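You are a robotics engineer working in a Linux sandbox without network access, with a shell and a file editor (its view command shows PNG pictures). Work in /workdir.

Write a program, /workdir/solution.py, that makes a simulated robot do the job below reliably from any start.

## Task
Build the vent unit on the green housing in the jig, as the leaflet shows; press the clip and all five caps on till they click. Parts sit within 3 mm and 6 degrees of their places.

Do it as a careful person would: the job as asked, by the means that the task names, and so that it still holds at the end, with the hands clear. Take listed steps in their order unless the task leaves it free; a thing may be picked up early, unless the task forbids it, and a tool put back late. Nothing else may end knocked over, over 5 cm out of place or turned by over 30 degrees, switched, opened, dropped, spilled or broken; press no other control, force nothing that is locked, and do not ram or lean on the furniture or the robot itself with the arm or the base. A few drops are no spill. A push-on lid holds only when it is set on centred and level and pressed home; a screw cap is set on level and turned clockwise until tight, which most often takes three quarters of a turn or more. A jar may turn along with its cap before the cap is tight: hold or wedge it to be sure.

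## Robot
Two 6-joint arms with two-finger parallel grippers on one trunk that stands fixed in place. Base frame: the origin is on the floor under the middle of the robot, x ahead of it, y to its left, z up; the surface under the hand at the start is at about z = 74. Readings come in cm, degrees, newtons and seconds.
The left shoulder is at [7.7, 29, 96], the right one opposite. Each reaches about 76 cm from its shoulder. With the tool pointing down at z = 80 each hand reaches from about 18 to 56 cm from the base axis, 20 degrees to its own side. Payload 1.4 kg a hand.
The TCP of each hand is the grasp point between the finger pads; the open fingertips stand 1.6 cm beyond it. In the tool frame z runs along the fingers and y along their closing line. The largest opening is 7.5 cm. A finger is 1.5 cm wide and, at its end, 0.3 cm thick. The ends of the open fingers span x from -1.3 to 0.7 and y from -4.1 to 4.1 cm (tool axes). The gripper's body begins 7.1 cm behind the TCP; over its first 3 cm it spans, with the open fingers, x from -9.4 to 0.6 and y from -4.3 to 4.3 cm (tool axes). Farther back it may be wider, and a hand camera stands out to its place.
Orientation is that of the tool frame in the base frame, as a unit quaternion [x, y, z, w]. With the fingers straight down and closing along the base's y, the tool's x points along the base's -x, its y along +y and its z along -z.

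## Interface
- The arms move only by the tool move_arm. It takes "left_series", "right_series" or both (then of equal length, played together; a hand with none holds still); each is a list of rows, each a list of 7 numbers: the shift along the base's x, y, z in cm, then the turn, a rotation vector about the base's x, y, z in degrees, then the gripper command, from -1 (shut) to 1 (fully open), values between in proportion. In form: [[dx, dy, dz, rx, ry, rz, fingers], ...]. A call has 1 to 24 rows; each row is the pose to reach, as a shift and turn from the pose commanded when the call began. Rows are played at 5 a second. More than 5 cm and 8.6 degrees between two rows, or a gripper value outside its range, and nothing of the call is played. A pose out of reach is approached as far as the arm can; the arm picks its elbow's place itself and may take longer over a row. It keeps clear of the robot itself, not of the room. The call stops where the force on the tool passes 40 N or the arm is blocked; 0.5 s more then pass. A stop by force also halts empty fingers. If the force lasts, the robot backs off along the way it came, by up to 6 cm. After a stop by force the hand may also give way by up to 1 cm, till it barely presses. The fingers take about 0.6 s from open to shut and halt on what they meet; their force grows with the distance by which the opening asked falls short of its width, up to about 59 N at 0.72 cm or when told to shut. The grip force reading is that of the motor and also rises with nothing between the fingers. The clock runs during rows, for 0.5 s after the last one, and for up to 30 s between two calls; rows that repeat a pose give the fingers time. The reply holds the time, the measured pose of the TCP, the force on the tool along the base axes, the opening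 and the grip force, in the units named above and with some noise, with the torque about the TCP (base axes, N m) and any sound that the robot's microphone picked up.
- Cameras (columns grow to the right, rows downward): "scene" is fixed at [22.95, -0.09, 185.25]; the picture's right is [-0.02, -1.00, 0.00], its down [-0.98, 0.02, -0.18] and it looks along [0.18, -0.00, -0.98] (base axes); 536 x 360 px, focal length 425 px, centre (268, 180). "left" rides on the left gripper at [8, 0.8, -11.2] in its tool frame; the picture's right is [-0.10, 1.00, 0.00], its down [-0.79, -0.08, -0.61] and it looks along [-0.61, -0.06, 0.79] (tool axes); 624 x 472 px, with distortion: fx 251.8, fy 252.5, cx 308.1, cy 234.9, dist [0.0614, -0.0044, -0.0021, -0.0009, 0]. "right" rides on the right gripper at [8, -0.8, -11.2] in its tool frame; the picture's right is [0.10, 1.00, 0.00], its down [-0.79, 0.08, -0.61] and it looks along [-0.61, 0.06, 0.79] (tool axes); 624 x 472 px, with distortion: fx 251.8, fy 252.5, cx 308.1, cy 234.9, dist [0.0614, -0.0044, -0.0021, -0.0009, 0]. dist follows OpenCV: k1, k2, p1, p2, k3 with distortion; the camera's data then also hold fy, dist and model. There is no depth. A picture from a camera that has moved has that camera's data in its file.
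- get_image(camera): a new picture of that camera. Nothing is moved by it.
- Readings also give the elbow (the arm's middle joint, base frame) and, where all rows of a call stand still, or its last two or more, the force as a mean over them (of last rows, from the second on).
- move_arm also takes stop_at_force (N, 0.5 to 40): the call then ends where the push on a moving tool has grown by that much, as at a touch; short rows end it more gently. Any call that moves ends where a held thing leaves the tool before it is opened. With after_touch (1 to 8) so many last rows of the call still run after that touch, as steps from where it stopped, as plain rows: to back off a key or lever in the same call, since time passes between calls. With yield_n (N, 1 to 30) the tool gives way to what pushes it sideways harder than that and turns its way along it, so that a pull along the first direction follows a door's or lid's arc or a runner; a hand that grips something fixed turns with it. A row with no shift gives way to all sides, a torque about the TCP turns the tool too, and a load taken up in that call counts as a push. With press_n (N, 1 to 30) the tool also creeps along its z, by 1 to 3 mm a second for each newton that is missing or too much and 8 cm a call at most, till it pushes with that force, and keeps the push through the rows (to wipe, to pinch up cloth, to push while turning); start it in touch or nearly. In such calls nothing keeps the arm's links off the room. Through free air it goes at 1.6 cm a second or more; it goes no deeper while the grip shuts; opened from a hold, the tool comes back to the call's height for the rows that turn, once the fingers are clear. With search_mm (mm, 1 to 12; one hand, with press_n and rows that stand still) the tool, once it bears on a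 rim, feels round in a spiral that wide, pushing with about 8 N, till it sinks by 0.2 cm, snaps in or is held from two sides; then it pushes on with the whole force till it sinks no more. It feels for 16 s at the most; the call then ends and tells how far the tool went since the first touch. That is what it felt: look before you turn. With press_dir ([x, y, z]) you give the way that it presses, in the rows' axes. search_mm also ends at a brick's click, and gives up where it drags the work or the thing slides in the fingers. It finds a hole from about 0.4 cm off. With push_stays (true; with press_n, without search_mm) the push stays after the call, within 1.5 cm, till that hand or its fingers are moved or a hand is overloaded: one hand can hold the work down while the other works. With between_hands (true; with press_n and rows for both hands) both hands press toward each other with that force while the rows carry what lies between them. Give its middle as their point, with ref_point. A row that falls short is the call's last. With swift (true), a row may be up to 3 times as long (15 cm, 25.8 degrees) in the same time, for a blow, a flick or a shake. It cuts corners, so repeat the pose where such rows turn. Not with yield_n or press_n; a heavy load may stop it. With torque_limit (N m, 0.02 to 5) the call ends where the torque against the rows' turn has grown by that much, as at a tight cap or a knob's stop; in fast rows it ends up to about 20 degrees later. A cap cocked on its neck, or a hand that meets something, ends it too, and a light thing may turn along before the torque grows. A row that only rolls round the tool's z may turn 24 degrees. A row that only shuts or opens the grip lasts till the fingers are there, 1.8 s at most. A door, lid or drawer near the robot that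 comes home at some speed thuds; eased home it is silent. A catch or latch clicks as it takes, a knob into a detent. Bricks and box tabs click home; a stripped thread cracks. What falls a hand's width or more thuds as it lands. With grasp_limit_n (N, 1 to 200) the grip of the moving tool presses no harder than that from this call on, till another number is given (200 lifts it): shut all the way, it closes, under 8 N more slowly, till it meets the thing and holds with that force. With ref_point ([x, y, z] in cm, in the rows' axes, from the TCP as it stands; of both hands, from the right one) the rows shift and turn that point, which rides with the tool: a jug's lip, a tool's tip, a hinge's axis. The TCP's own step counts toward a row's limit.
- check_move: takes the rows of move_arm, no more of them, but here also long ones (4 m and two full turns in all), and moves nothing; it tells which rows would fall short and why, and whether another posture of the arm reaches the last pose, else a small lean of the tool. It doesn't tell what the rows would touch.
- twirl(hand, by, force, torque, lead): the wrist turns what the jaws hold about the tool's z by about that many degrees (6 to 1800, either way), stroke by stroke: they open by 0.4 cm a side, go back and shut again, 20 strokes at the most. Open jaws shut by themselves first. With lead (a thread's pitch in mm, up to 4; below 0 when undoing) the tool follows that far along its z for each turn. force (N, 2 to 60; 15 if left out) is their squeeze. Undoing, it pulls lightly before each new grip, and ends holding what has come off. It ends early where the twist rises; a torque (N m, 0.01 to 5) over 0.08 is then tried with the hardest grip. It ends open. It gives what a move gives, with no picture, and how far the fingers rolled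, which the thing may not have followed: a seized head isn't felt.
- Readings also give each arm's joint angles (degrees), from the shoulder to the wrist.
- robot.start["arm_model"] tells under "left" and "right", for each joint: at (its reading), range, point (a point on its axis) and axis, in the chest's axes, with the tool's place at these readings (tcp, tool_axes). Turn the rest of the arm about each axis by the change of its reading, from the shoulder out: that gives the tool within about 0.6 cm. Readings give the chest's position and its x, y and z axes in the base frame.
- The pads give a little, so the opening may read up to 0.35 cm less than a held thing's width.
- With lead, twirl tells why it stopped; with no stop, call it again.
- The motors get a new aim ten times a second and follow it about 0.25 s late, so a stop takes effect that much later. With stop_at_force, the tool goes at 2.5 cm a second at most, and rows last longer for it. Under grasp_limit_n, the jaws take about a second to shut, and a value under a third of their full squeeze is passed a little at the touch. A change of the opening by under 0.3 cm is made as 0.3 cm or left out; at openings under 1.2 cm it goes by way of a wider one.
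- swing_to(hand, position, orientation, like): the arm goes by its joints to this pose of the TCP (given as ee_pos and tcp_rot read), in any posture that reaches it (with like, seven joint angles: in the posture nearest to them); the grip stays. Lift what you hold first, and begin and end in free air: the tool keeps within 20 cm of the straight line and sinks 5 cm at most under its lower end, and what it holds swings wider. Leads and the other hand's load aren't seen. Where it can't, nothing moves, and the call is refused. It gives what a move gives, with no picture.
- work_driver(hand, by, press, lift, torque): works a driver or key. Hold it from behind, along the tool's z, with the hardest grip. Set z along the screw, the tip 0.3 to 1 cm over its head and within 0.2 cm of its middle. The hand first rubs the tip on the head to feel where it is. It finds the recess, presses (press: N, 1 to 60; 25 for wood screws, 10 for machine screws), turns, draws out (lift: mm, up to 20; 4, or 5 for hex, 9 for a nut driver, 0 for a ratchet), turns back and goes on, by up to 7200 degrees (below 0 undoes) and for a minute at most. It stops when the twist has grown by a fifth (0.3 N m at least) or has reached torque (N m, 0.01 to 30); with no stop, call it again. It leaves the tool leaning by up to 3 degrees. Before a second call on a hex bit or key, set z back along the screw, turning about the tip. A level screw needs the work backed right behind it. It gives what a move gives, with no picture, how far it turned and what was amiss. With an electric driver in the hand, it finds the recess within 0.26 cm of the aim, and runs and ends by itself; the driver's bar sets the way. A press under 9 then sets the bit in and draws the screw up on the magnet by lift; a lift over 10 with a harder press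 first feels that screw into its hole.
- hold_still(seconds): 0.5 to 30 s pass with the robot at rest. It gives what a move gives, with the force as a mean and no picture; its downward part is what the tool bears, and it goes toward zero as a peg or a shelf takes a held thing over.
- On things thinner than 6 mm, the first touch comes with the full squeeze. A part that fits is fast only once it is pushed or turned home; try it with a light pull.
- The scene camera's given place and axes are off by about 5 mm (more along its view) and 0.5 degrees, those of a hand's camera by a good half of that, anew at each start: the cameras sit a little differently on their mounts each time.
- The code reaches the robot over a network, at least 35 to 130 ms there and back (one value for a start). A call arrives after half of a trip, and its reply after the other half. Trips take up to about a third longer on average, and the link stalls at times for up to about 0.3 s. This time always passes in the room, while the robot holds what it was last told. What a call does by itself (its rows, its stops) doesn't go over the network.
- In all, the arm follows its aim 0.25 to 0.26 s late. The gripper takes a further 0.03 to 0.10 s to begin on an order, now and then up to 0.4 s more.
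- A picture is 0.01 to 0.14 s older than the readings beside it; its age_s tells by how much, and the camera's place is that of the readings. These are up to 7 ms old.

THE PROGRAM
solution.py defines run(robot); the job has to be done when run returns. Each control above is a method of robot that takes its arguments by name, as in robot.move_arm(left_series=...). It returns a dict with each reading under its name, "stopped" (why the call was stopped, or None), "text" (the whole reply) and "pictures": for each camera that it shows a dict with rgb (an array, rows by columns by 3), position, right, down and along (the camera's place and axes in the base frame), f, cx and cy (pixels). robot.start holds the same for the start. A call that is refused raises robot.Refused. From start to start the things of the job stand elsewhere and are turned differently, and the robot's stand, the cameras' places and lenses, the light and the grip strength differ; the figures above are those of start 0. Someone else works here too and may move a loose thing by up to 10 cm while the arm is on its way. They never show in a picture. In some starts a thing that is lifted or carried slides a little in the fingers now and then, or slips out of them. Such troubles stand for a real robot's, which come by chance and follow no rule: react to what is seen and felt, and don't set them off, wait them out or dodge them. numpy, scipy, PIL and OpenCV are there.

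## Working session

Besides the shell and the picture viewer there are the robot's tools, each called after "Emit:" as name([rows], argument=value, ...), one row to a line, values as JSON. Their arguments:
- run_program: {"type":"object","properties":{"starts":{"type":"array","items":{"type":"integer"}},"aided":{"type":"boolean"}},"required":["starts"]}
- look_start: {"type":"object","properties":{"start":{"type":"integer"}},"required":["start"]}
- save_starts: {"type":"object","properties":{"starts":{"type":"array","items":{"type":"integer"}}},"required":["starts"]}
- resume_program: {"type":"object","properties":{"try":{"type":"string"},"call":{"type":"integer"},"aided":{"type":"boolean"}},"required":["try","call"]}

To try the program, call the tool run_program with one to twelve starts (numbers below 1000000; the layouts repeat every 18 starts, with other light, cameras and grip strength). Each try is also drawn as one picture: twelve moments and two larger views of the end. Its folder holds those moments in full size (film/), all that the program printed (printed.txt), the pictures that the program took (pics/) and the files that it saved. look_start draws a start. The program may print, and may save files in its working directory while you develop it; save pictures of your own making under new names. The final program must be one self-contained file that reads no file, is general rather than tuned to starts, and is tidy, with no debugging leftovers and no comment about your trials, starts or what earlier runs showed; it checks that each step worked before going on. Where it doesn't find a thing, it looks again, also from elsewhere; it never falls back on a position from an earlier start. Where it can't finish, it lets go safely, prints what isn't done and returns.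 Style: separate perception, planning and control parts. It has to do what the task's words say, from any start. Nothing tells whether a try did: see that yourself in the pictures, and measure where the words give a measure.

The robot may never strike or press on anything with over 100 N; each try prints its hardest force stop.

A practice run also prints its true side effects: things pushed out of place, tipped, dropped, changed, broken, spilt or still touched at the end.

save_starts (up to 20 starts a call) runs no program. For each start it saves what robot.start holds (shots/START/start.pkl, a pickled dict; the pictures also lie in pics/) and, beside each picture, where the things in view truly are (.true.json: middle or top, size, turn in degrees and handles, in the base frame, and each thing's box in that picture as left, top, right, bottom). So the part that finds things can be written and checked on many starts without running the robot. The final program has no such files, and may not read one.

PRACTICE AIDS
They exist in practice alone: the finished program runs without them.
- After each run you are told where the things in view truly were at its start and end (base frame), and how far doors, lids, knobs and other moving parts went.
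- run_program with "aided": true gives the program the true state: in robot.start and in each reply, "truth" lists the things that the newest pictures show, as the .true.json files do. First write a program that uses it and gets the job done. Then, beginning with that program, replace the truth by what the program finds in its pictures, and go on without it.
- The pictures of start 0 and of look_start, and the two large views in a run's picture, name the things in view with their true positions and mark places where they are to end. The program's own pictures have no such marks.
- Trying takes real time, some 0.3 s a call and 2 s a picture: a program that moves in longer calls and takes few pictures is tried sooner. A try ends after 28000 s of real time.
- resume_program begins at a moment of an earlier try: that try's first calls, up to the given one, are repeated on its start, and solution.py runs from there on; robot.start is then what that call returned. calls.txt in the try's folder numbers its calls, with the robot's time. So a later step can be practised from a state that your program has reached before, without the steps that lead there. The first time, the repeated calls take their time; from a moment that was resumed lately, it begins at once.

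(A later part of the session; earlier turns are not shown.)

```bash
cd /workdir && cat src/f_control.py src/g_job.py
```

```text
# ======================================================================================
# Control
# ======================================================================================


class Trouble(Exception):
    """A step has not worked."""


class Arm:
    """One arm with its gripper and camera.  Its poses are in the jig's axes and are those of the true fingers."""

    LAG = np.array([0.15, 0.35, 0.2, 0.22, 0.2, 0.25])
    MOST_ROWS = 24

    def __init__(self, robot, side):
        self.robot, self.side = robot, side
        self.chain = Chain(robot.start, side)
        self._read(robot.start)
        self.aim, self.grip, self.load = self.joints, 1.0, None
        self.first_picture = Picture(robot.start["pictures"][side])
        given = inverse(self.chain.forward(self.joints)) @ self.first_picture.given
        self.mount = find_mount(self.first_picture, given, self.opening)[0]
        self.calibration, self.correction = None, np.eye(4)
        self.relax()

    def _read(self, reply):
        tool = pose(reply[self.side + "_ee_pos"], Rotation.from_quat(reply[self.side + "_tcp_rot"]).as_matrix())
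        self.joints = self.chain.refine(np.array(reply[self.side + "_joint angles"])[self.chain.used], tool)
        self.opening = max(reply[self.side + "_gripper_width"], 0.0)

    def foot(self):
        return apply(self.calibration.base, self.chain.points[0])

    def camera_at(self, joints):
        return self.correction @ self.calibration.camera(joints)

    def tool_at(self, joints):
        return self.camera_at(joints) @ inverse(self.mount)

    def tool(self):
        return self.tool_at(self.joints)

    def solve(self, tools, seed=None, margin=0.0):
        return self.calibration.solve(inverse(self.correction) @ tools @ self.mount, seed, margin)

    def hand(self):
        """The hand and its load, in the camera's axes."""
        things = [(hand_shape(self.opening), np.eye(4))] + ([] if self.load is None else [self.load.thing()])
        return seen_from(self.mount, things)

    def look(self):
        picture = Picture(self.robot.get_image(camera=self.side)["pictures"][self.side])
        return View(picture, self.camera_at(self.joints), self.hand())

    def learn(self, camera, information):
        """Takes in where the camera has been seen to be."""
        self.calibration.learn(self.joints, camera, information)
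        self.correction = camera @ inverse(self.calibration.camera(self.joints))

    def relax(self):
        """Aims at where the arm is.  That ends any push, and makes the aim known again."""
        self.aim = self.joints
        tool, like = self.chain.forward(self.aim), np.zeros(7)
        like[self.chain.used] = self.aim
        try:
            self._read(self.robot.swing_to(hand=self.side, position=tool[:3, 3].tolist(), like=like.tolist(),
                                           orientation=Rotation.from_matrix(tool[:3, :3]).as_quat().tolist()))
        except self.robot.Refused:
            pass

    def play(self, rows, **options):
        """Plays rows of joint angles in one call."""
        begin = self.chain.forward(self.aim)
        series = [[float(v) for v in (*(tool - begin)[:3, 3], *turn_of(tool @ inverse(begin)), self.grip)]
                  for tool in self.chain.forward(np.array(rows))]
        reply = self.robot.move_arm(**{self.side + "_series": series}, **options)
        self._read(reply)
        self.aim = rows[-1]
        if reply["stopped"] or "out of reach" in reply["text"] or "press_n" in options:
            self.relax()
        return reply

    def follow(self, way, pace=1.0):
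        """Moves along a way of joint angles, aiming a little beyond its end to make up for friction."""
        rows = timed(self.chain, np.vstack([self.aim, way]), pace)
        heading = np.clip((rows[-1] - np.vstack([self.joints, rows])[-min(4, len(rows) + 1)]) / 0.3, -1, 1)
        rows = np.vstack([rows[:-1], [rows[-1] + self.LAG * heading] * 2, rows[-1:]])
        for some in np.array_split(rows, -(-len(rows) // self.MOST_ROWS)):
            stopped = self.play(some)["stopped"]
            if stopped:
                raise Trouble("the %s arm was stopped: %s" % (self.side, stopped))

    def travel(self, obstacles, goal):
        """Goes up, across and down to these joint angles."""
        way = plan_way(self, obstacles, goal, self.load)
        self.correction = np.eye(4)
        self.follow(way)

    def move_to(self, tool, pace=0.35):
        self.follow(straight_way(self, self.aim, tool), pace)

    def settle(self, tool, tolerance):
        """Brings the fingertips to a pose by small pushes, for the joints stick and slip."""
        wanted = self.solve(tool, self.joints)[0]
        for _ in range(4):
            if np.linalg.norm(apply(self.tool(), TIP * UP) - apply(tool, TIP * UP)) < tolerance:
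                break
            push = wanted + self.LAG * np.clip((wanted - self.joints) / 0.15, -1, 1)
            self.play([push, push, wanted])

    def lower(self, tool, point, step, tolerance=np.inf, steering=0.5):
        """Feels its way down to a pose in steps, keeping a point of the tool over its place.

        Tells whether it got there; if not, it rests lightly on what is in the way.
        """
        aim, goal = self.tool_at(self.aim), apply(tool, point)
        lowest, stalled, waits = apply(self.tool(), point)[2] - goal[2], -0.6, 0
        while True:
            miss = apply(self.tool(), point) - goal
            if miss[2] < lowest - 0.08:
                lowest, stalled = miss[2], 0.0
            down = np.clip(miss[2] - 1.0, step, 1.2) if miss[2] > step / 2 else 0.0
            waits += down == 0
            if waits > 8 or (down == 0 and np.linalg.norm(miss[:2]) < tolerance):
                return True
            if stalled > 0.5:
                return False
            twist = wrap(heading_of(self.tool()[:3, 1]) - heading_of(tool[:3, 1]))
            place = apply(aim, point) - np.r_[steering * miss[:2], down]
            aim = flat_pose(place, -steering * twist) @ pose([0, 0, 0], aim[:3, :3]) @ pose(-point)
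            stalled += down
            rows = np.linspace(self.aim, self.solve(aim, self.aim, 0.3)[0], 2 + int(down / 0.4))[1:]
            if self.play(rows)["stopped"]:
                return False

    def press(self, force, **options):
        """Presses straight down for a moment.  Tells whether a click was heard."""
        text = self.play([self.aim] * 12, press_n=force, press_dir=[0, 0, -1], **options)["text"]
        return any(line.startswith("heard") and ("snap" in line or "click" in line) for line in text.splitlines())

    def ask_opening(self, opening):
        """The fingers go to this opening with the next move."""
        self.grip = float(np.clip(2 * opening / WIDEST - 1, -1, 1))

    def set_opening(self, opening, **options):
        self.ask_opening(opening)
        self.play([self.aim] * 3, **options)


# ======================================================================================
# The job
# ======================================================================================

# Views of the jig for calibration: distance, lean and twist.
JIG_VIEWS = ((36, 10, 0), (28, 25, 30), (24, 0, -30), (21, 20, 0))
# Points that an arm looks at to find the parts: ahead of its foot, and toward the other arm.
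TABLE_VIEWS = ((56, 18), (54, -8), (30, -10), (27, 20))
# Shifts, in a seat's axes, for one go after the other.
OFFSETS = ((0, 0), (0.07, 0), (-0.07, 0), (0, 0.07), (0, -0.07))


class Missed(Trouble):
    """A part wasn't where it was believed to be."""


class Dropped(Trouble):
    """A part has left the fingers."""


def holds(arm, kind):
    return -0.35 < arm.opening - kind.width < 0.2


class Job:
    """Finds the things, and fits the parts one after the other."""

    def __init__(self, robot):
        self.robot, self.bench = robot, Bench()
        self.arms = [Arm(robot, side) for side in ("left", "right")]
        scene = Picture(robot.start["pictures"]["scene"])
        jig = guess_jig(View(scene, scene.given, []),
                        [View(arm.first_picture, arm.first_picture.given, arm.hand()) for arm in self.arms])
        for arm in self.arms:
            arm.calibration = Calibration(arm.chain, inverse(jig), arm.mount)
        self.active = None

    # ---- Getting about

    def beside(self, arm, ahead, inward, height=0.0):
        """A point given from an arm's foot: ahead, and toward the other arm."""
        foot = arm.chain.points[0]
        point = apply(arm.calibration.base, [foot[0] + ahead, foot[1] - np.sign(foot[1]) * inward, foot[2]])
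        return np.r_[point[:2], height]

    def park(self, arm):
        place = self.beside(arm, 22, -6, 24)
        tool = pose(place, hand_axes(heading_of(place - arm.foot()), 0))
        arm.travel(Obstacles(self.bench), arm.solve(tool, margin=MARGIN)[0])

    def send(self, arm, joints, without=None):
        """Takes an arm somewhere, once the other is out of its way."""
        for other in self.arms:
            if other is not arm and self.active is not arm:
                self.park(other)
        self.active = arm
        arm.travel(Obstacles(self.bench, without), joints)

    def view_of(self, arm, point, distance, lean, twist=0.0):
        joints = plan_view(arm, Obstacles(self.bench), point, distance, lean, twist)
        if joints is None:
            return None
        self.send(arm, joints)
        return arm.look()

    # ---- Finding the things

    def anchor(self, arm, view, doubt):
        """Corrects a view's camera, and the arm's calibration, by the jig in it.  Tells whether that worked."""
        fit = find_camera(view, self.bench, doubt)
        if fit.support < 0.5 or len(fit.edges.points) < 60:
            return False
        view.camera = fit.pose
        arm.learn(fit.pose, fit.information)
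        return True

    def calibrate(self, arm):
        views = []
        for distance, lean, twist in JIG_VIEWS * 2:
            view = self.view_of(arm, 2 * UP, distance, lean, twist)
            if view is None:
                continue
            if self.anchor(arm, view, 5 if views else 10):
                views.append(view)
            elif not views:
                place, score = match_marks(view, JIG_MARKS, 90)
                if score > 0.35:
                    arm.calibration.base = inverse(place) @ arm.calibration.base
            if len(views) == len(JIG_VIEWS):
                return views
        raise Trouble("the %s hand's camera can't make out the jig" % arm.side)

    def take_stock(self, views):
        """Adds to the bench what these views show of the things that are lacking."""
        bench = self.bench
        if bench.rack is None:
            found = [rack for rack in (find_rack(view, bench) for view in views) if rack]
            bench.rack = max(found, key=lambda rack: rack[1])[0] if found else None
        sightings = [part for kind in bench.missing() for view in views for part in find_parts(view, kind, bench)]
        bench.loose += merge_sightings(sightings, bench.loose + bench.fitted)

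    def table_views(self, arms=None):
        views = [self.view_of(arm, self.beside(arm, ahead, inward), 38, 25 if ahead > 40 else 0)
                 for arm in arms or self.arms for ahead, inward in TABLE_VIEWS]
        return [view for view in views if view is not None]

    def survey(self):
        views = [view for arm in self.arms[::-1] for view in self.calibrate(arm) + self.table_views([arm])]
        self.bench.walls, self.bench.off_table = find_walls(views), find_off_table(views)
        self.take_stock(views)

    def look_for(self, part):
        """Looks for a part that isn't where it was believed to be: there first, then all over the table."""
        self.bench.loose.remove(part)
        for distance, lean in ((30, 0), (40, 15)):
            view = self.view_of(self.active, part.pose[:3, 3], distance, lean)
            self.take_stock([view] if view else [])
            if part.kind not in self.bench.missing():
                return
        self.take_stock(self.table_views())

    # ---- Taking a part

    def measure(self, arm, part, spread, height_spread, reach):
        """Refines the pose of a loose part from a new picture."""
        prior = information_of(spread, spread, height_spread, 0.3, 0.3, 3)
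        fit = arm.look().fit(part.kind.shape, part.pose, prior, self.bench.things(part), reach)
        note('  measure %.2f' % fit.support, (fit.pose - part.pose)[:3, 3])  #dev
        if fit.support < 0.5:
            raise Missed("the %s isn't where it was" % part.kind.name)
        part.pose = flat_pose(fit.pose[:3, 3], yaw_of(fit.pose if part.kind.period else part.pose))

    def feel_table(self, arm, part, grasp):
        """Touches the table with the fingers on both sides of a part, to learn how high the hand truly is."""
        touched = not arm.lower(shifted(part.pose @ grasp, -(part.kind.tips + 1.0) * UP), TIP * UP, 0.3)
        height = lowest_point(arm.tool(), arm.opening)
        note('  table', touched, height)  #dev
        if not touched or abs(height) > 0.8:
            raise Missed("the fingers didn't come down beside the %s" % part.kind.name)
        sight = part.pose[:3, 3] - arm.camera_at(arm.joints)[:3, 3]
        part.pose = shifted(part.pose, sight * (height - part.pose[2, 3]) / sight[2])

    def take(self, arm, part, grasp):
        kind = part.kind
        arm.ask_opening(open_for(kind)[0])
        self.send(arm, arm.solve(shifted(part.pose @ grasp, 6 * UP), margin=MARGIN)[0])
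        self.measure(arm, part, 0.8, 0.25, 16)
        arm.move_to(shifted(part.pose @ grasp, (2.0 - kind.tips if kind.small else 0.7) * UP), 0.5)
        if kind.small:
            self.feel_table(arm, part, grasp)
        self.measure(arm, part, 0.3, 0.02 if kind.small else 0.15, 8)
        arm.move_to(part.pose @ grasp)
        arm.settle(part.pose @ grasp, 0.15)
        held = inverse(arm.tool()) @ part.pose
        error = (arm.tool() - part.pose @ grasp)[:3, 3]  #dev
        arm.set_opening(0, grasp_limit_n=kind.squeeze)
        note('  take', arm.side, 'lean %.0f' % (180 - tilt_of(grasp)), 'err', error, 'open', arm.opening)  #dev
        if not holds(arm, kind):
            arm.set_opening(open_for(kind)[0])
            raise Missed("the fingers have missed the %s" % kind.name)
        axis = apply(held, (kind.tips + 0.4) * UP)
        self.bench.loose.remove(part)
        arm.load = Load(kind, shifted(held, [0, -axis[1], 0]))

    def let_go(self, arm):
        """Opens the fingers and lifts them off the part."""
        arm.relax()
        arm.set_opening(open_for(arm.load.kind)[1])
        arm.load = None
        arm.move_to(shifted(arm.tool(), 4 * UP))

    def set_down(self, arm, place):
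        load = arm.load
        self.send(arm, arm.solve(shifted(place @ inverse(load.pose), 2.0 * UP), margin=1)[0])
        arm.lower(shifted(place @ inverse(load.pose), -1.2 * UP), load.pose[:3, 3], 0.3)
        self.bench.loose.append(Part(load.kind, level(arm.tool() @ load.pose, 0)))
        self.let_go(arm)

    # ---- Fitting a part

    def sight(self, arm):
        """Finds the unit and the held part in one picture."""
        if not holds(arm, arm.load.kind):
            raise Dropped("the %s has slipped out of the fingers" % arm.load.kind.name)
        view = arm.look()
        before = arm.tool() @ arm.load.pose  #dev
        fit = find_load(view, arm.mount, arm.load, self.bench)
        if fit.support > 0.4:
            arm.load.move_hinge(fit.pose)
            view = View(view.picture, view.camera, arm.hand())
        middle = arm.tool() @ arm.load.pose  #dev
        ok = self.anchor(arm, view, 1)  #dev
        note('  load %.2f' % fit.support, len(fit.edges.points), arm.load.slip, 'moved', (middle - before)[:3, 3], 'anchor', ok, (arm.tool() @ arm.load.pose - middle)[:3, 3])  #dev

    def insert(self, arm, seat, place, offset):
        """One go at putting the held part on its seat.  Tells whether it has got there."""
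        load = arm.load

        def at(height):
            return place @ pose(np.r_[offset, height - place[2, 3]]) @ inverse(load.pose)

        def lower(height, *how):
            return arm.lower(at(height), load.pose[:3, 3], *how)

        def left_to_go():
            return (arm.tool() @ load.pose - place)[2, 3]

        def where():  #dev
            P = arm.tool() @ load.pose  #dev
            return np.r_[(P - place)[:2, 3], P[2, 3], turn_of(P @ inverse(place))]  #dev

        arm.move_to(at(seat.entry + 2.0))
        lower(seat.entry + 0.7, 0.3)
        self.sight(arm)
        free = lower(seat.entry + 0.22, 0.15, 0.045)
        note('  gate', free, where())  #dev
        free = free and lower(seat.entry - 0.45, 0.15)
        note('  entry', free, where())  #dev
        free = free and lower(place[2, 3] - 0.5 * (place[2, 3] == seat.pose[2, 3]), 0.5, np.inf, 0.0)
        note('  down', free, where())  #dev
        if seat.kind.clicks:
            clicked = arm.press(30, search_mm=4)
            note('  press', clicked, where(), arm.opening)  #dev
            return clicked
        if left_to_go() > 0.4 and not seat.kind.period:
            arm.press(10, search_mm=4)
            note('  search', where())  #dev
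            lower(place[2, 3] - 0.5 * (place[2, 3] == seat.pose[2, 3]), 0.5, np.inf, 0.0)
            note('  down', where())  #dev
        return left_to_go() < 0.4

    def put(self, arm, seat, place):
        above = place @ pose((seat.entry + 2.0 - place[2, 3]) * UP)
        self.send(arm, arm.solve(above @ inverse(arm.load.pose), margin=1)[0])
        self.sight(arm)
        for offset in OFFSETS:
            if self.insert(arm, seat, place, offset):
                break
            arm.look()  #dev
        else:
            raise Trouble("the %s won't go on" % seat.kind.name)
        self.let_go(arm)
        self.bench.fitted.append(Part(seat.kind, seat.pose))
        view = arm.look()
        self.anchor(arm, view, 1)
        fit = view.fit(seat.kind.shape, seat.pose, information_of(0.1, 0.1, 0.5, 3, 3, 1), self.bench.things(self.bench.fitted[-1]), 8)
        note('  fitted %.2f' % fit.support, step_between(seat.pose, fit.pose))  #dev

    def fill(self, seat):
        for _ in range(6):
            if not self.bench.loose_of(seat.kind):
                raise Trouble("no %s is to be found" % seat.kind.name)
            transfer = plan_transfer(self.arms, self.bench, seat)
            if transfer is None:
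                raise Trouble("no arm reaches the %s and its place" % seat.kind.name)
            note(seat.kind.name, 'cost %.1f' % transfer.cost, transfer.part.pose[:2, 3], '->', transfer.place[:3, 3])  #dev
            try:
                self.take(transfer.arm, transfer.part, transfer.grasp)
            except Missed as why:
                note('  MISSED', why)  #dev
                self.look_for(transfer.part)
                continue
            if transfer.seat:
                return self.put(transfer.arm, seat, transfer.place)
            self.set_down(transfer.arm, transfer.place)
        raise Trouble("the %s can't be taken" % seat.kind.name)
```

```bash
cd /workdir && cat src/c_vision.py src/c_wfind.py
```

```text
# ======================================================================================
# Perception: pictures, edges and fits
# ======================================================================================

GAMMA = 2.2
SWELL = 0.3
TABLE_TINT = np.array([-0.18, 0.14])
# For each stuff, the ranges of log(red / green), log(blue / green) and brightness (the table's is 1).
LOOKS = {
    ANY: ((-9, 9), (-9, 9), (0.001, 99)),
    TABLE: ((-0.32, -0.09), (0.06, 0.26), (0.4, 1.9)),
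    GREEN: ((-0.55, -0.09), (-0.75, -0.17), (0.25, 3.0)),
    METAL: ((-0.06, 0.14), (-0.15, 0.06), (0.65, 4.0)),
    DARK: ((-0.2, 0.25), (-0.25, 0.2), (0.001, 0.6)),
    SLATE: ((-0.2, 0.2), (-0.22, 0.12), (0.03, 1.0)),
    WHITE: ((-0.05, 0.15), (-0.17, 0.05), (0.85, 4.0)),
    YELLOW: ((0.05, 0.35), (-3.0, -0.6), (0.5, 3.0)),
    BRASS: ((0.1, 0.6), (-2.5, -0.4), (0.15, 3.0)),
    ORANGE: ((0.55, 1.5), (-2.0, -0.4), (0.2, 2.0)),
    BLUE: ((-1.5, -0.38), (0.28, 0.8), (0.15, 1.6)),
    PLEATS: ((-0.12, 0.2), (-0.25, 0.08), (0.15, 2.0)),
    STEEL: ((-0.25, 0.15), (-0.35, 0.1), (0.4, 3.0)),
    HOLE: ((-9, 9), (-9, 9), (0.001, 1.2)),
}
LOOK_RANGES = np.array([[a, b, np.log(light)] for _, (a, b, light) in sorted(LOOKS.items())], np.float32)
LOOK_MARGINS = np.array([0.04, 0.04, 0.15], np.float32)


def tint_of(rgb):
    logs = np.log(np.maximum(rgb, 0) + 4)
    return np.stack([logs[..., 0] - logs[..., 1], logs[..., 2] - logs[..., 1], logs[..., 1]], -1)


class Picture:
    """A camera's picture, with its colours measured against those of the table."""

    def __init__(self, data):
        self.lens = Lens(data)
        self.rgb = data["rgb"].astype(np.float32)
        axes = Rotation.from_matrix(np.array([data["right"], data["down"], data["along"]]).T).as_matrix()
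        self.given = pose(data["position"], axes)
        self.maps = {}
        self.smooth = cv2.GaussianBlur(self.rgb, (0, 0), 0.7)
        tint = tint_of(cv2.resize(self.rgb, None, fx=0.25, fy=0.25, interpolation=cv2.INTER_AREA)).reshape(-1, 3)
        table = tint[(np.abs(tint[:, :2] - TABLE_TINT).max(1) < 0.1) & (tint[:, 2] > np.log(50))]
        self.balance = np.zeros(3, np.float32) + [0, 0, np.log(100)]
        if len(table) > 100:
            self.balance = np.median(table, 0) - np.r_[TABLE_TINT, 0]

    def likeness(self, rgb, stuff):
        """From 0 to 1: how well colours go with a stuff."""
        tint, ranges = tint_of(rgb) - self.balance, LOOK_RANGES[stuff]
        beyond = np.maximum(np.maximum(ranges[..., 0] - tint, tint - ranges[..., 1]), 0) / LOOK_MARGINS
        return np.exp(-0.5 * (beyond ** 2).sum(-1))

    def map_of(self, stuff):
        if stuff not in self.maps:
            self.maps[stuff] = self.likeness(self.smooth, stuff).astype(np.float32)
        return self.maps[stuff]

    def grid(self, step):
        """Rays through every so many pixels, as rows and columns."""
        rows, columns = np.mgrid[0:self.lens.height:step, 0:self.lens.width:step]
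        return self.lens.rays(np.stack([columns, rows], -1))

    def hidden_by(self, things, step=4):
        """Which pixels these things cover, with a small margin."""
        rays = self.grid(step)
        hit = cast(things, np.zeros(3), rays.reshape(-1, 3))[3].reshape(rays.shape[:2]) >= 0
        hit = np.kron(hit, np.ones((step, step))).astype(np.uint8)[:self.lens.height, :self.lens.width]
        return cv2.dilate(hit, np.ones((step + 1, step + 1), np.uint8), anchor=(0, 0)) > 0

    def colours(self, pixels):
        pixels = np.asarray(pixels, np.float32)
        rows = pixels.reshape(len(pixels), -1, 2)
        found = cv2.remap(self.rgb, rows[..., 0], rows[..., 1], cv2.INTER_CUBIC, borderMode=cv2.BORDER_REPLICATE)
        return found.reshape(pixels.shape[:-1] + (3,))


class Edges:
    """Edge points that a picture ought to show of some things, and where it has them.

    Things are (shape, pose) pairs in the camera's axes; the others hide them or stand behind them.
    """

    STEP = 0.5
    SIDE = 2.0

    def __init__(self, picture, things, others):
        self.picture = picture
        lens, scene, eye = picture.lens, things + others, np.zeros(3)
        points, ways, ids = [], [], []
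        for shape, T in things:
            p, w, facing = shape.outline(inverse(T)[:3, 3])
            points.append(apply(T, p[facing]))
            ways.append(w[facing] @ T[:3, :3].T)
            ids.append(np.flatnonzero(facing))
        points, ways, ids = np.vstack(points), np.vstack(ways), np.concatenate(ids)
        pixels, distance = lens.project(points), np.linalg.norm(points, axis=1)
        along = lens.project(points + 0.01 * ways) - pixels
        keep = (points[:, 2] > 2) & lens.shows(pixels, 5) & (np.linalg.norm(along, axis=1) * points[:, 2] > 0.6)
        keep[keep] = cast(scene, eye, unit(points[keep]))[0] > distance[keep] - 0.12
        points, pixels, along, distance, ids = points[keep], pixels[keep], unit(along[keep]), distance[keep], ids[keep]
        across = np.stack([-along[:, 1], along[:, 0]], 1)
        probes = lens.rays(pixels + np.array([-2.4, -0.5, 0.5, 2.4])[:, None, None] * across).reshape(-1, 3)
        depth, stuff, normal, index = (a.reshape((4, len(points)) + a.shape[1:]) for a in cast(scene, eye, probes))

        def alike(a, b, cosine):
            return (stuff[a] == stuff[b]) & (((normal[a] * normal[b]).sum(1) > cosine) | (stuff[a] == ANY))

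        own = (index >= 0) & (index < len(things)) & (np.abs(depth - distance) < 0.6)
        keep = own[1:3].any(0) & ~(own & (stuff == ANY)).any(0) & (depth.min(0) > distance - 1.5)
        clean = alike(0, 1, 0.3) & alike(2, 3, 0.3)
        border = (stuff[1] != stuff[2]) & (stuff[0] == stuff[1]) & (stuff[2] == stuff[3])
        keep &= border | (clean & ~alike(1, 2, 0.8))
        self.trust = np.where(border & clean, 1.0, 0.4)[keep]
        self.points, self.across, self.ids = points[keep], across[keep], ids[keep]
        self.stuffs, self.outward = stuff[1:3, keep], (1.0 * own[1] - own[2])[keep]
        self.pixels, self.quality, self.weights = pixels[keep], 0 * self.trust, 0 * self.trust

    def search(self, motion, reach):
        """Looks across each edge, up to reach pixels from where this motion puts it."""
        if not len(self.points):
            return
        start = self.picture.lens.project(apply(motion, self.points))
        side = int(self.SIDE / self.STEP)
        count = int(np.ceil(reach / self.STEP)) + side + 2
        offsets = np.arange(-count, count + 1) * self.STEP
        line = start[:, None] + offsets[:, None] * self.across[:, None]
        along = self.across[:, None, ::-1] * [1, -1]
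        profile = sum(self.picture.colours(line + k * along) for k in (-1, 0, 1)) / 3
        before, after, offsets = profile[:, :-2 * side], profile[:, 2 * side:], offsets[side:-side]
        light = np.maximum(profile, 1) ** GAMMA
        slope = gaussian_filter1d(light, 1.3, axis=1, order=1)[:, side:-side] / self.STEP
        sharpness = np.maximum((slope * unit(light[:, 2 * side:] - light[:, :-2 * side])).sum(-1), 0)
        strength = sharpness / (GAMMA * np.maximum((before + after).mean(-1) / 2, 20) ** (GAMMA - 1))
        like_before, like_after = (
            maximum_filter1d(self.picture.likeness(profile, stuff[:, None]), 4, axis=1, origin=origin)
            for stuff, origin in zip(self.stuffs, (1, -2)))
        fitting = (0.03 + like_before[:, :-2 * side]) * (0.03 + like_after[:, 2 * side:])
        peak = (sharpness[:, 1:-1] >= sharpness[:, :-2]) & (sharpness[:, 1:-1] > sharpness[:, 2:])
        quality = (strength ** 2 / (strength ** 2 + 7 ** 2) * np.sqrt(fitting))[:, 1:-1] * peak
        best = (quality * np.exp(-0.5 * (offsets[1:-1] / reach) ** 2)).argmax(1)
        each = np.arange(len(best))
        left, middle, right = (sharpness[each, best + k] for k in range(3))
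        shift = np.clip(0.5 * (left - right) / np.minimum(left - 2 * middle + right, -1e-6), -0.5, 0.5)
        self.pixels = start + (offsets[best + 1] + shift * self.STEP)[:, None] * self.across
        self.quality = quality[each, best] * self.picture.lens.shows(self.pixels, 3)
        self.weights = self.quality * self.trust

    def misses(self, motion, swell=0.0):
        """By how many pixels the edges, moved and with their outlines swollen, miss those found."""
        pixels = self.picture.lens.project(apply(motion, self.points))
        return ((pixels - self.pixels) * self.across).sum(1) + swell * self.outward

    def support(self, swell):
        """The share of the edges between different stuffs that the picture bears out."""
        plain = self.stuffs[0] != self.stuffs[1]
        if not plain.any():
            return 0.0
        return float(np.mean(((np.abs(self.misses(np.eye(4), swell)) < 1) & (self.quality > 0.25))[plain]))


def robust_fit(misses, weights, start, prior, scale, rounds=4):
    """Minimises weighted misses, discounting those beyond scale, with a prior information matrix about zero.

    Returns the solution and its information matrix.
    """
    x = np.array(start, float)
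    for _ in range(rounds):
        r = misses(x)
        J = np.stack([(misses(x + 1e-3 * e) - r) / 1e-3 for e in np.eye(len(x))], 1)
        w = weights / (1 + (r / scale) ** 2) ** 2 / max(scale, 1.0) ** 2
        information = J.T @ (J * w[:, None]) + prior
        x -= np.linalg.solve(information, J.T @ (w * r) + prior @ x)
    return x, information


def information_of(*spread):
    return np.diag(1 / np.square(np.array(spread, float)))


Fit = namedtuple("Fit", "pose information support edges")


def fit_edges(picture, pivot, things, others, prior, reach, start=np.zeros(6)):
    """Moves things together, about a pivot, till their edges lie on those in the picture.

    All poses are in the camera's axes.  The prior is the information on the pivot's step beforehand.
    The fit holds the pivot's new pose.  As blur makes things look bigger or smaller, their swell is fitted too.
    """
    step, prior, back = np.r_[start, 0], block_diag(prior, SWELL ** -2), inverse(pivot)
    for k, r in enumerate([r for r in (16, 11, 8, 5, 3.5) if r <= reach] + [2.5, 1.5]):
        if k == 0 or r in (8, 2.5):
            drawn = nudged(pivot, step[:6])
            edges = Edges(picture, [(shape, drawn @ back @ T) for shape, T in things], others)

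        def motion(x, undo=inverse(drawn)):
            return nudged(pivot, x[:6]) @ undo

        edges.search(motion(step), r)
        step, information = robust_fit(lambda x: edges.misses(motion(x), x[6]), edges.weights, step, prior, 0.55 * r)
    edges.points = apply(motion(step), edges.points)
    information = np.linalg.inv(np.linalg.inv(information)[:6, :6])
    return Fit(nudged(pivot, step[:6]), information, edges.support(step[6]), edges)


def seen_from(camera, things):
    back = inverse(camera)
    return [(shape, back @ T) for shape, T in things]


def rough_turn(picture, things, others, span):
    """The turn about the camera, up to span degrees, that lays the colours of the jig best on the picture."""
    rays = picture.grid(5).reshape(-1, 3)
    stuff = cast(things, np.zeros(3), rays)[1]
    free = ~picture.hidden_by(others)[::5, ::5]
    green, table = (cv2.GaussianBlur(picture.map_of(s), (0, 0), 2)[::5, ::5] for s in (GREEN, TABLE))
    marks = [(rays[chosen][::1 + chosen.sum() // 300], chosen.sum() * free * scores) for chosen, scores in
             ((stuff == GREEN, 2 * green - 1), ((stuff == METAL) | (stuff == DARK), 0.6 - 1.2 * (green + table)))
             if chosen.any()]
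    best = np.zeros(3)
    for size, count in ((2.5, int(np.ceil(span / 2.5))), (1.0, 1), (0.4, 1)):
        options = best + size * np.array(list(itertools.product(range(-count, count + 1), repeat=3)))
        turns = Rotation.from_rotvec(options, degrees=True).as_matrix().transpose(0, 2, 1)
        total = np.zeros(len(options))
        for some, scores in marks:
            pixels = picture.lens.project(some @ turns) / 5
            total += map_coordinates(scores, [pixels[..., 1], pixels[..., 0]], order=1).mean(1)
        best = options[total.argmax()]
    return np.r_[0, 0, 0, best]


# ======================================================================================
# Perception: finding the things
# ======================================================================================

TABLE_HEIGHT = 74.0
CELL = 0.4
GRID = np.stack(np.meshgrid(np.arange(-45, 90, CELL), np.arange(-75, 70, CELL), indexing="ij"), -1)
ROUGH = information_of(0.6, 0.6, 0.15, 0.3, 0.3, 4)
SLIP = information_of(0.08, 0.06, 0.3, 1.0, 3.0, 2.0)


def ring(inner, outer):
    return lambda x, y: (np.maximum(abs(x), abs(y)) >= inner) & (np.maximum(abs(x), abs(y)) < outer)


# How the larger things look from above: for each of their colours, its height and where it lies.
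JIG_MARKS = ((GREEN, 1.5, ring(0, 6.3)), (METAL, 0.8, ring(8.2, 9.2)), (TABLE, 0, ring(10.2, 11.4)))
COVER_MARKS = ((GREEN, 0.3, ring(0, 6.7)), (TABLE, 0, ring(7.4, 8.6)))
RACK_MARKS = ((BLUE, RACK_TOP + FILTER.height, lambda x, y: (abs(x) < 4.2) & (abs(abs(abs(y) - 4.5) - 2.25) < 0.3)),
              (SLATE, RACK_TOP, lambda x, y: (abs(x) < 3.5) & (abs(y) < 8.8)),
              (TABLE, 0, lambda x, y: (abs(x) < 6) & (abs(y) < 11) & ((abs(x) > 4.8) | (abs(y) > 9.6))))


class View:
    """A picture, its camera's pose, and the hand that is in front of it (in the camera's axes)."""

    def __init__(self, picture, camera, hand):
        self.picture, self.camera, self.hand = picture, camera, hand

    @cached_property
    def free(self):
        return ~self.picture.hidden_by(self.hand)

    def around(self, things):
        return self.hand + seen_from(self.camera, things + [(TABLE_TOP, np.eye(4))])

    def fit(self, shape, place, prior, others, reach):
        """Fits one thing, starting from place."""
        seen = inverse(self.camera) @ place
        fit = fit_edges(self.picture, seen, [(shape, seen)], self.around(others), prior, reach)
        return fit._replace(pose=self.camera @ fit.pose)

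    def pixels_of(self, points):
        """Where points lie in the picture, and whether they are in plain view there."""
        seen = apply(inverse(self.camera), points)
        pixels = self.picture.lens.project(seen)
        shown = self.picture.lens.shows(pixels, 2) & (seen[..., 2] > 0.4 * np.linalg.norm(seen, axis=-1))
        column, row = np.moveaxis(np.where(shown[..., None], pixels.round(), 0).astype(int), -1, 0)
        return (row, column), shown & self.free[row, column]

    def from_above(self, stuff, height):
        """For each cell of the grid at this height: 1 where it shows the stuff, -1 where not, 0 if unseen."""
        pixels, shown = self.pixels_of(np.dstack([GRID, np.full(GRID.shape[:2], height)]))
        return ((2 * self.picture.map_of(stuff)[pixels] - 1) * shown).astype(np.float32)

    def point_at(self, pixel, height):
        ray = self.camera[:3, :3] @ self.picture.lens.rays(pixel)
        return self.camera[:3, 3] + ray * (height - self.camera[2, 3]) / min(ray[2], -0.05)

    def has_table_round(self, point, kind):
        angles = np.radians(np.arange(0, 360, 15))
        pixels, shown = self.pixels_of((kind.radius + 0.7) * np.c_[np.cos(angles), np.sin(angles), 0 * angles]
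                                       + point * [1, 1, 0])
        return (self.picture.map_of(TABLE)[pixels] * shown).sum() > 0.35 * shown.sum()

    def worth(self, place):
        """How well this view can tell where a thing is: the more, the nearer and the more from above."""
        sight = self.camera[:3, 3] - place[:3, 3]
        return min(30 * sight[2] / (sight @ sight), 1.0)

    def share_of(self, stuff, shape, place):
        """The share of a thing's visible area that has this stuff's colour; None if it is out of sight."""
        seen = inverse(self.camera) @ place
        corners = self.picture.lens.project(apply(seen, list(itertools.product(*zip(shape.low, shape.high)))))
        pixels = np.stack(np.meshgrid(*np.linspace(corners.min(0), corners.max(0), 24).T), -1).reshape(-1, 2)
        pixels = pixels[self.picture.lens.shows(pixels)]
        _, met, _, index = cast([(shape, seen)] + self.hand, np.zeros(3), self.picture.lens.rays(pixels))
        pixels = pixels[(index == 0) & (met == stuff)]
        if len(pixels) < 12 or seen[2, 3] < 2:
            return None
        return float(self.picture.likeness(self.picture.colours(pixels), stuff).mean())


def match_marks(view, marks, period, table=0.0):
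    """The flat pose at which marks agree best with a view, and how well (up to 1)."""
    maps = [view.from_above(stuff, table + height) for stuff, height, _ in marks]
    cells = CELL * np.stack(np.mgrid[-40:41, -40:41], -1)
    best = (None, -1.0)
    for yaw in np.arange(-period / 2, period / 2, 5.0):
        x, y = np.moveaxis(cells @ turn([0, 0, yaw])[:2, :2], -1, 0)
        scores = sum(cv2.filter2D(seen, -1, inside(x, y) / inside(x, y).sum(), borderType=cv2.BORDER_CONSTANT)
                     for seen, (_, _, inside) in zip(maps, marks)) / len(marks)
        if scores.max() > best[1]:
            best = (flat_pose(np.r_[GRID.reshape(-1, 2)[scores.argmax()], table], yaw), float(scores.max()))
    return best


def level(place, height):
    return flat_pose([place[0, 3], place[1, 3], height], yaw_of(place))


def find_by_marks(view, marks, period, things_at, others, shifts=(0,)):
    """Finds a larger thing; things_at gives its shapes for a pose.  Returns its pose and a score, or None.

    shifts are steps along its y by which it could be mistaken.
    """
    if view.picture.map_of(marks[0][0]).sum() < 150:
        return None
    place, score = match_marks(view, marks, period)
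    if score < 0.3:
        return None
    starts = [inverse(view.camera) @ place @ pose([0, shift, 0]) for shift in shifts]
    fits = [fit_edges(view.picture, seen, things_at(seen), view.around(others), ROUGH, 8) for seen in starts]
    fit = max(fits, key=lambda fit: fit.support * (len(fit.edges.points) > 80))
    if fit.support < 0.5 or len(fit.edges.points) <= 80:
        return None
    return level(view.camera @ fit.pose, 0), fit.support * score * view.worth(place)


def filter_places(rack):
    return [rack @ pose([0, y, RACK_TOP]) for y in RACK_SLOTS]


def find_rack(view, bench):
    def things_at(rack):
        return [(RACK, rack)] + [(FILTER.shape, place) for place in filter_places(rack)]

    return find_by_marks(view, RACK_MARKS, 180, things_at, bench.unit_things(), (0, -4.5, 4.5))


def find_cover(view, bench):
    found = find_by_marks(view, COVER_MARKS, 90, lambda place: [(COVER.shape, place)], bench.unit_things())
    return [Part(COVER, *found)] if found and np.abs(found[0][:2, 3]).max() > PLATE else []


def find_round(view, kind, bench):
    """Round parts of a kind that stand on the table: blobs of its colour and size whose outline fits."""
    mask = ((view.picture.map_of(kind.stuff) - view.picture.map_of(TABLE) > 0.4) & view.free).astype(np.uint8)
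    mask = cv2.morphologyEx(mask, cv2.MORPH_OPEN, np.ones((2, 2), np.uint8))
    _, _, sizes, middles = cv2.connectedComponentsWithStats(mask)
    fixed, found = bench.unit_things() + ([] if bench.rack is None else [(RACK, bench.rack)]), []
    for area, middle in zip(sizes[1:, cv2.CC_STAT_AREA], middles[1:]):
        point = view.point_at(middle, min(kind.height / 2, 0.8))
        seen = apply(inverse(view.camera), point)
        usual = np.pi * (kind.radius * view.picture.lens.focal[0]) ** 2 * np.linalg.norm(seen) / seen[2] ** 3
        if not 0.25 < area / usual < 3.5 or usual < 30 or not bench.is_open_table(point):
            continue
        fit = view.fit(kind.shape, pose([point[0], point[1], 0]), ROUGH, fixed, 8 if kind is FAN else 5)
        share = view.share_of(kind.stuff, kind.shape, fit.pose) or 0
        if fit.support > 0.6 and share > 0.4 and len(fit.edges.points) > 15 and view.has_table_round(point, kind):
            found.append(Part(kind, pose([*fit.pose[:2, 3], 0]), fit.support * share * view.worth(fit.pose)))
    return found


def find_parts(view, kind, bench):
    if kind is COVER:
        return find_cover(view, bench)
    if kind is not FILTER:
        return find_round(view, kind, bench)
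    places = [] if bench.rack is None else filter_places(bench.rack)
    return [Part(FILTER, place, 1.0) for place in places if (view.share_of(BLUE, FILTER.shape, place) or 0) > 0.3]


def gap_between(a, b):
    return np.linalg.norm(a[:2, 3] - b[:2, 3])


def merge_sightings(sightings, known):
    """The likeliest parts among sightings from several views, as many as are lacking beside the known ones."""
    groups = []
    for seen in sorted(sightings, key=lambda part: -part.score):
        same = [group for group in groups if group.kind is seen.kind and gap_between(group.pose, seen.pose) < 1.2]
        if same:
            same[0].score += seen.score
        else:
            groups.append(Part(seen.kind, seen.pose, seen.score))
    chosen = list(known)
    for group in sorted(groups, key=lambda part: -part.score):
        taken = any(gap_between(group.pose, part.pose) < (4 if part.kind is FAN else 1.2) for part in chosen)
        if not taken and sum(part.kind is group.kind for part in chosen) < group.kind.count:
            chosen.append(group)
    return chosen[len(known):]


def find_walls(views):
    """Points on the front of what stands up white from the table, such as the leaflet."""
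    white, table = (sum(view.from_above(stuff, 0) > 0.3 for view in views) for stuff in (WHITE, TABLE))
    blocked = ((white > 1) & (table == 0) & (np.abs(GRID).max(-1) > PLATE + 5)).astype(np.uint8)
    blocked = cv2.morphologyEx(blocked, cv2.MORPH_OPEN, np.ones((7, 7), np.uint8))
    depth = CELL * cv2.distanceTransform(cv2.dilate(blocked, np.ones((3, 3), np.uint8)), cv2.DIST_L2, 3)[::3, ::3]
    near = (depth > 0) & (depth < 6)
    return np.c_[GRID[::3, ::3][near], 4 * depth[near]]


def find_off_table(views):
    """Points, at the table's height, that aren't known to be on it."""
    table = (sum(view.from_above(TABLE, 0) > 0.3 for view in views) > 0).astype(np.uint8)
    return GRID[::2, ::2][cv2.morphologyEx(table, cv2.MORPH_CLOSE, np.ones((15, 15), np.uint8))[::2, ::2] == 0]


def guess_jig(scene, hand_views):
    """The jig's pose in the base frame, roughly, from views whose cameras are given in that frame."""
    place, score = match_marks(scene, JIG_MARKS, 90, TABLE_HEIGHT)
    others = [match_marks(view, JIG_MARKS, 90, TABLE_HEIGHT) for view in hand_views]
    return max([(place, 2 * score if score > 0.42 else 0)] + others, key=lambda found: found[1])[0]


def find_camera(view, bench, doubt):
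    """Where a view's camera truly is, from the edges of the jig; doubt is how many degrees it may be off."""
    jig, *others = seen_from(view.camera, bench.unit_things())
    start = rough_turn(view.picture, [jig] + others, view.hand, doubt) if doubt > 2 else np.zeros(6)
    spread = min(doubt, 4)
    prior = information_of(*[0.15 + spread / 3] * 3, *[spread] * 3)
    others += view.around(bench.table_things())
    fit = fit_edges(view.picture, np.eye(4), [jig], others, prior, 5 + 2 * spread, start)
    return fit._replace(pose=view.camera @ inverse(fit.pose))


def find_load(view, mount, load, bench):
    """How a part sits in the fingers: the fit of its hinge, in the tool's axes."""
    back = inverse(mount)
    others = view.hand[:1] + View(view.picture, view.camera, []).around(bench.things())
    fits = []
    for start, reach in ((load.slip, 8), (np.zeros(6), 16), (np.array([0, 0, -0.5, 0, 0, 0]), 16)):
        things = [(load.kind.shape, back @ load.taken)]
        fits.append(fit_edges(view.picture, back @ load.hinge, things, others, SLIP, reach, start))
        if fits[-1].support > 0.7:
            break
    fit = max(fits, key=lambda fit: fit.support)
    return fit._replace(pose=mount @ fit.pose)


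def find_mount(picture, mount, opening):
    """The camera's true pose on the tool, from how it sees the fingers."""
    tool, prior = inverse(mount), information_of(0.25, 0.25, 0.3, 0.2, 0.2, 0.2)
    starts = [np.r_[shift, 0, 0, 0] for shift in [np.zeros(3), *(0.35 * np.eye(3)), *(-0.35 * np.eye(3))]]
    fits = [fit_edges(picture, tool, [(hand_shape(opening), tool)], [], prior, 8, start) for start in starts]
    best = max(fits, key=lambda fit: fit.support)
    return inverse(best.pose), best.support
```

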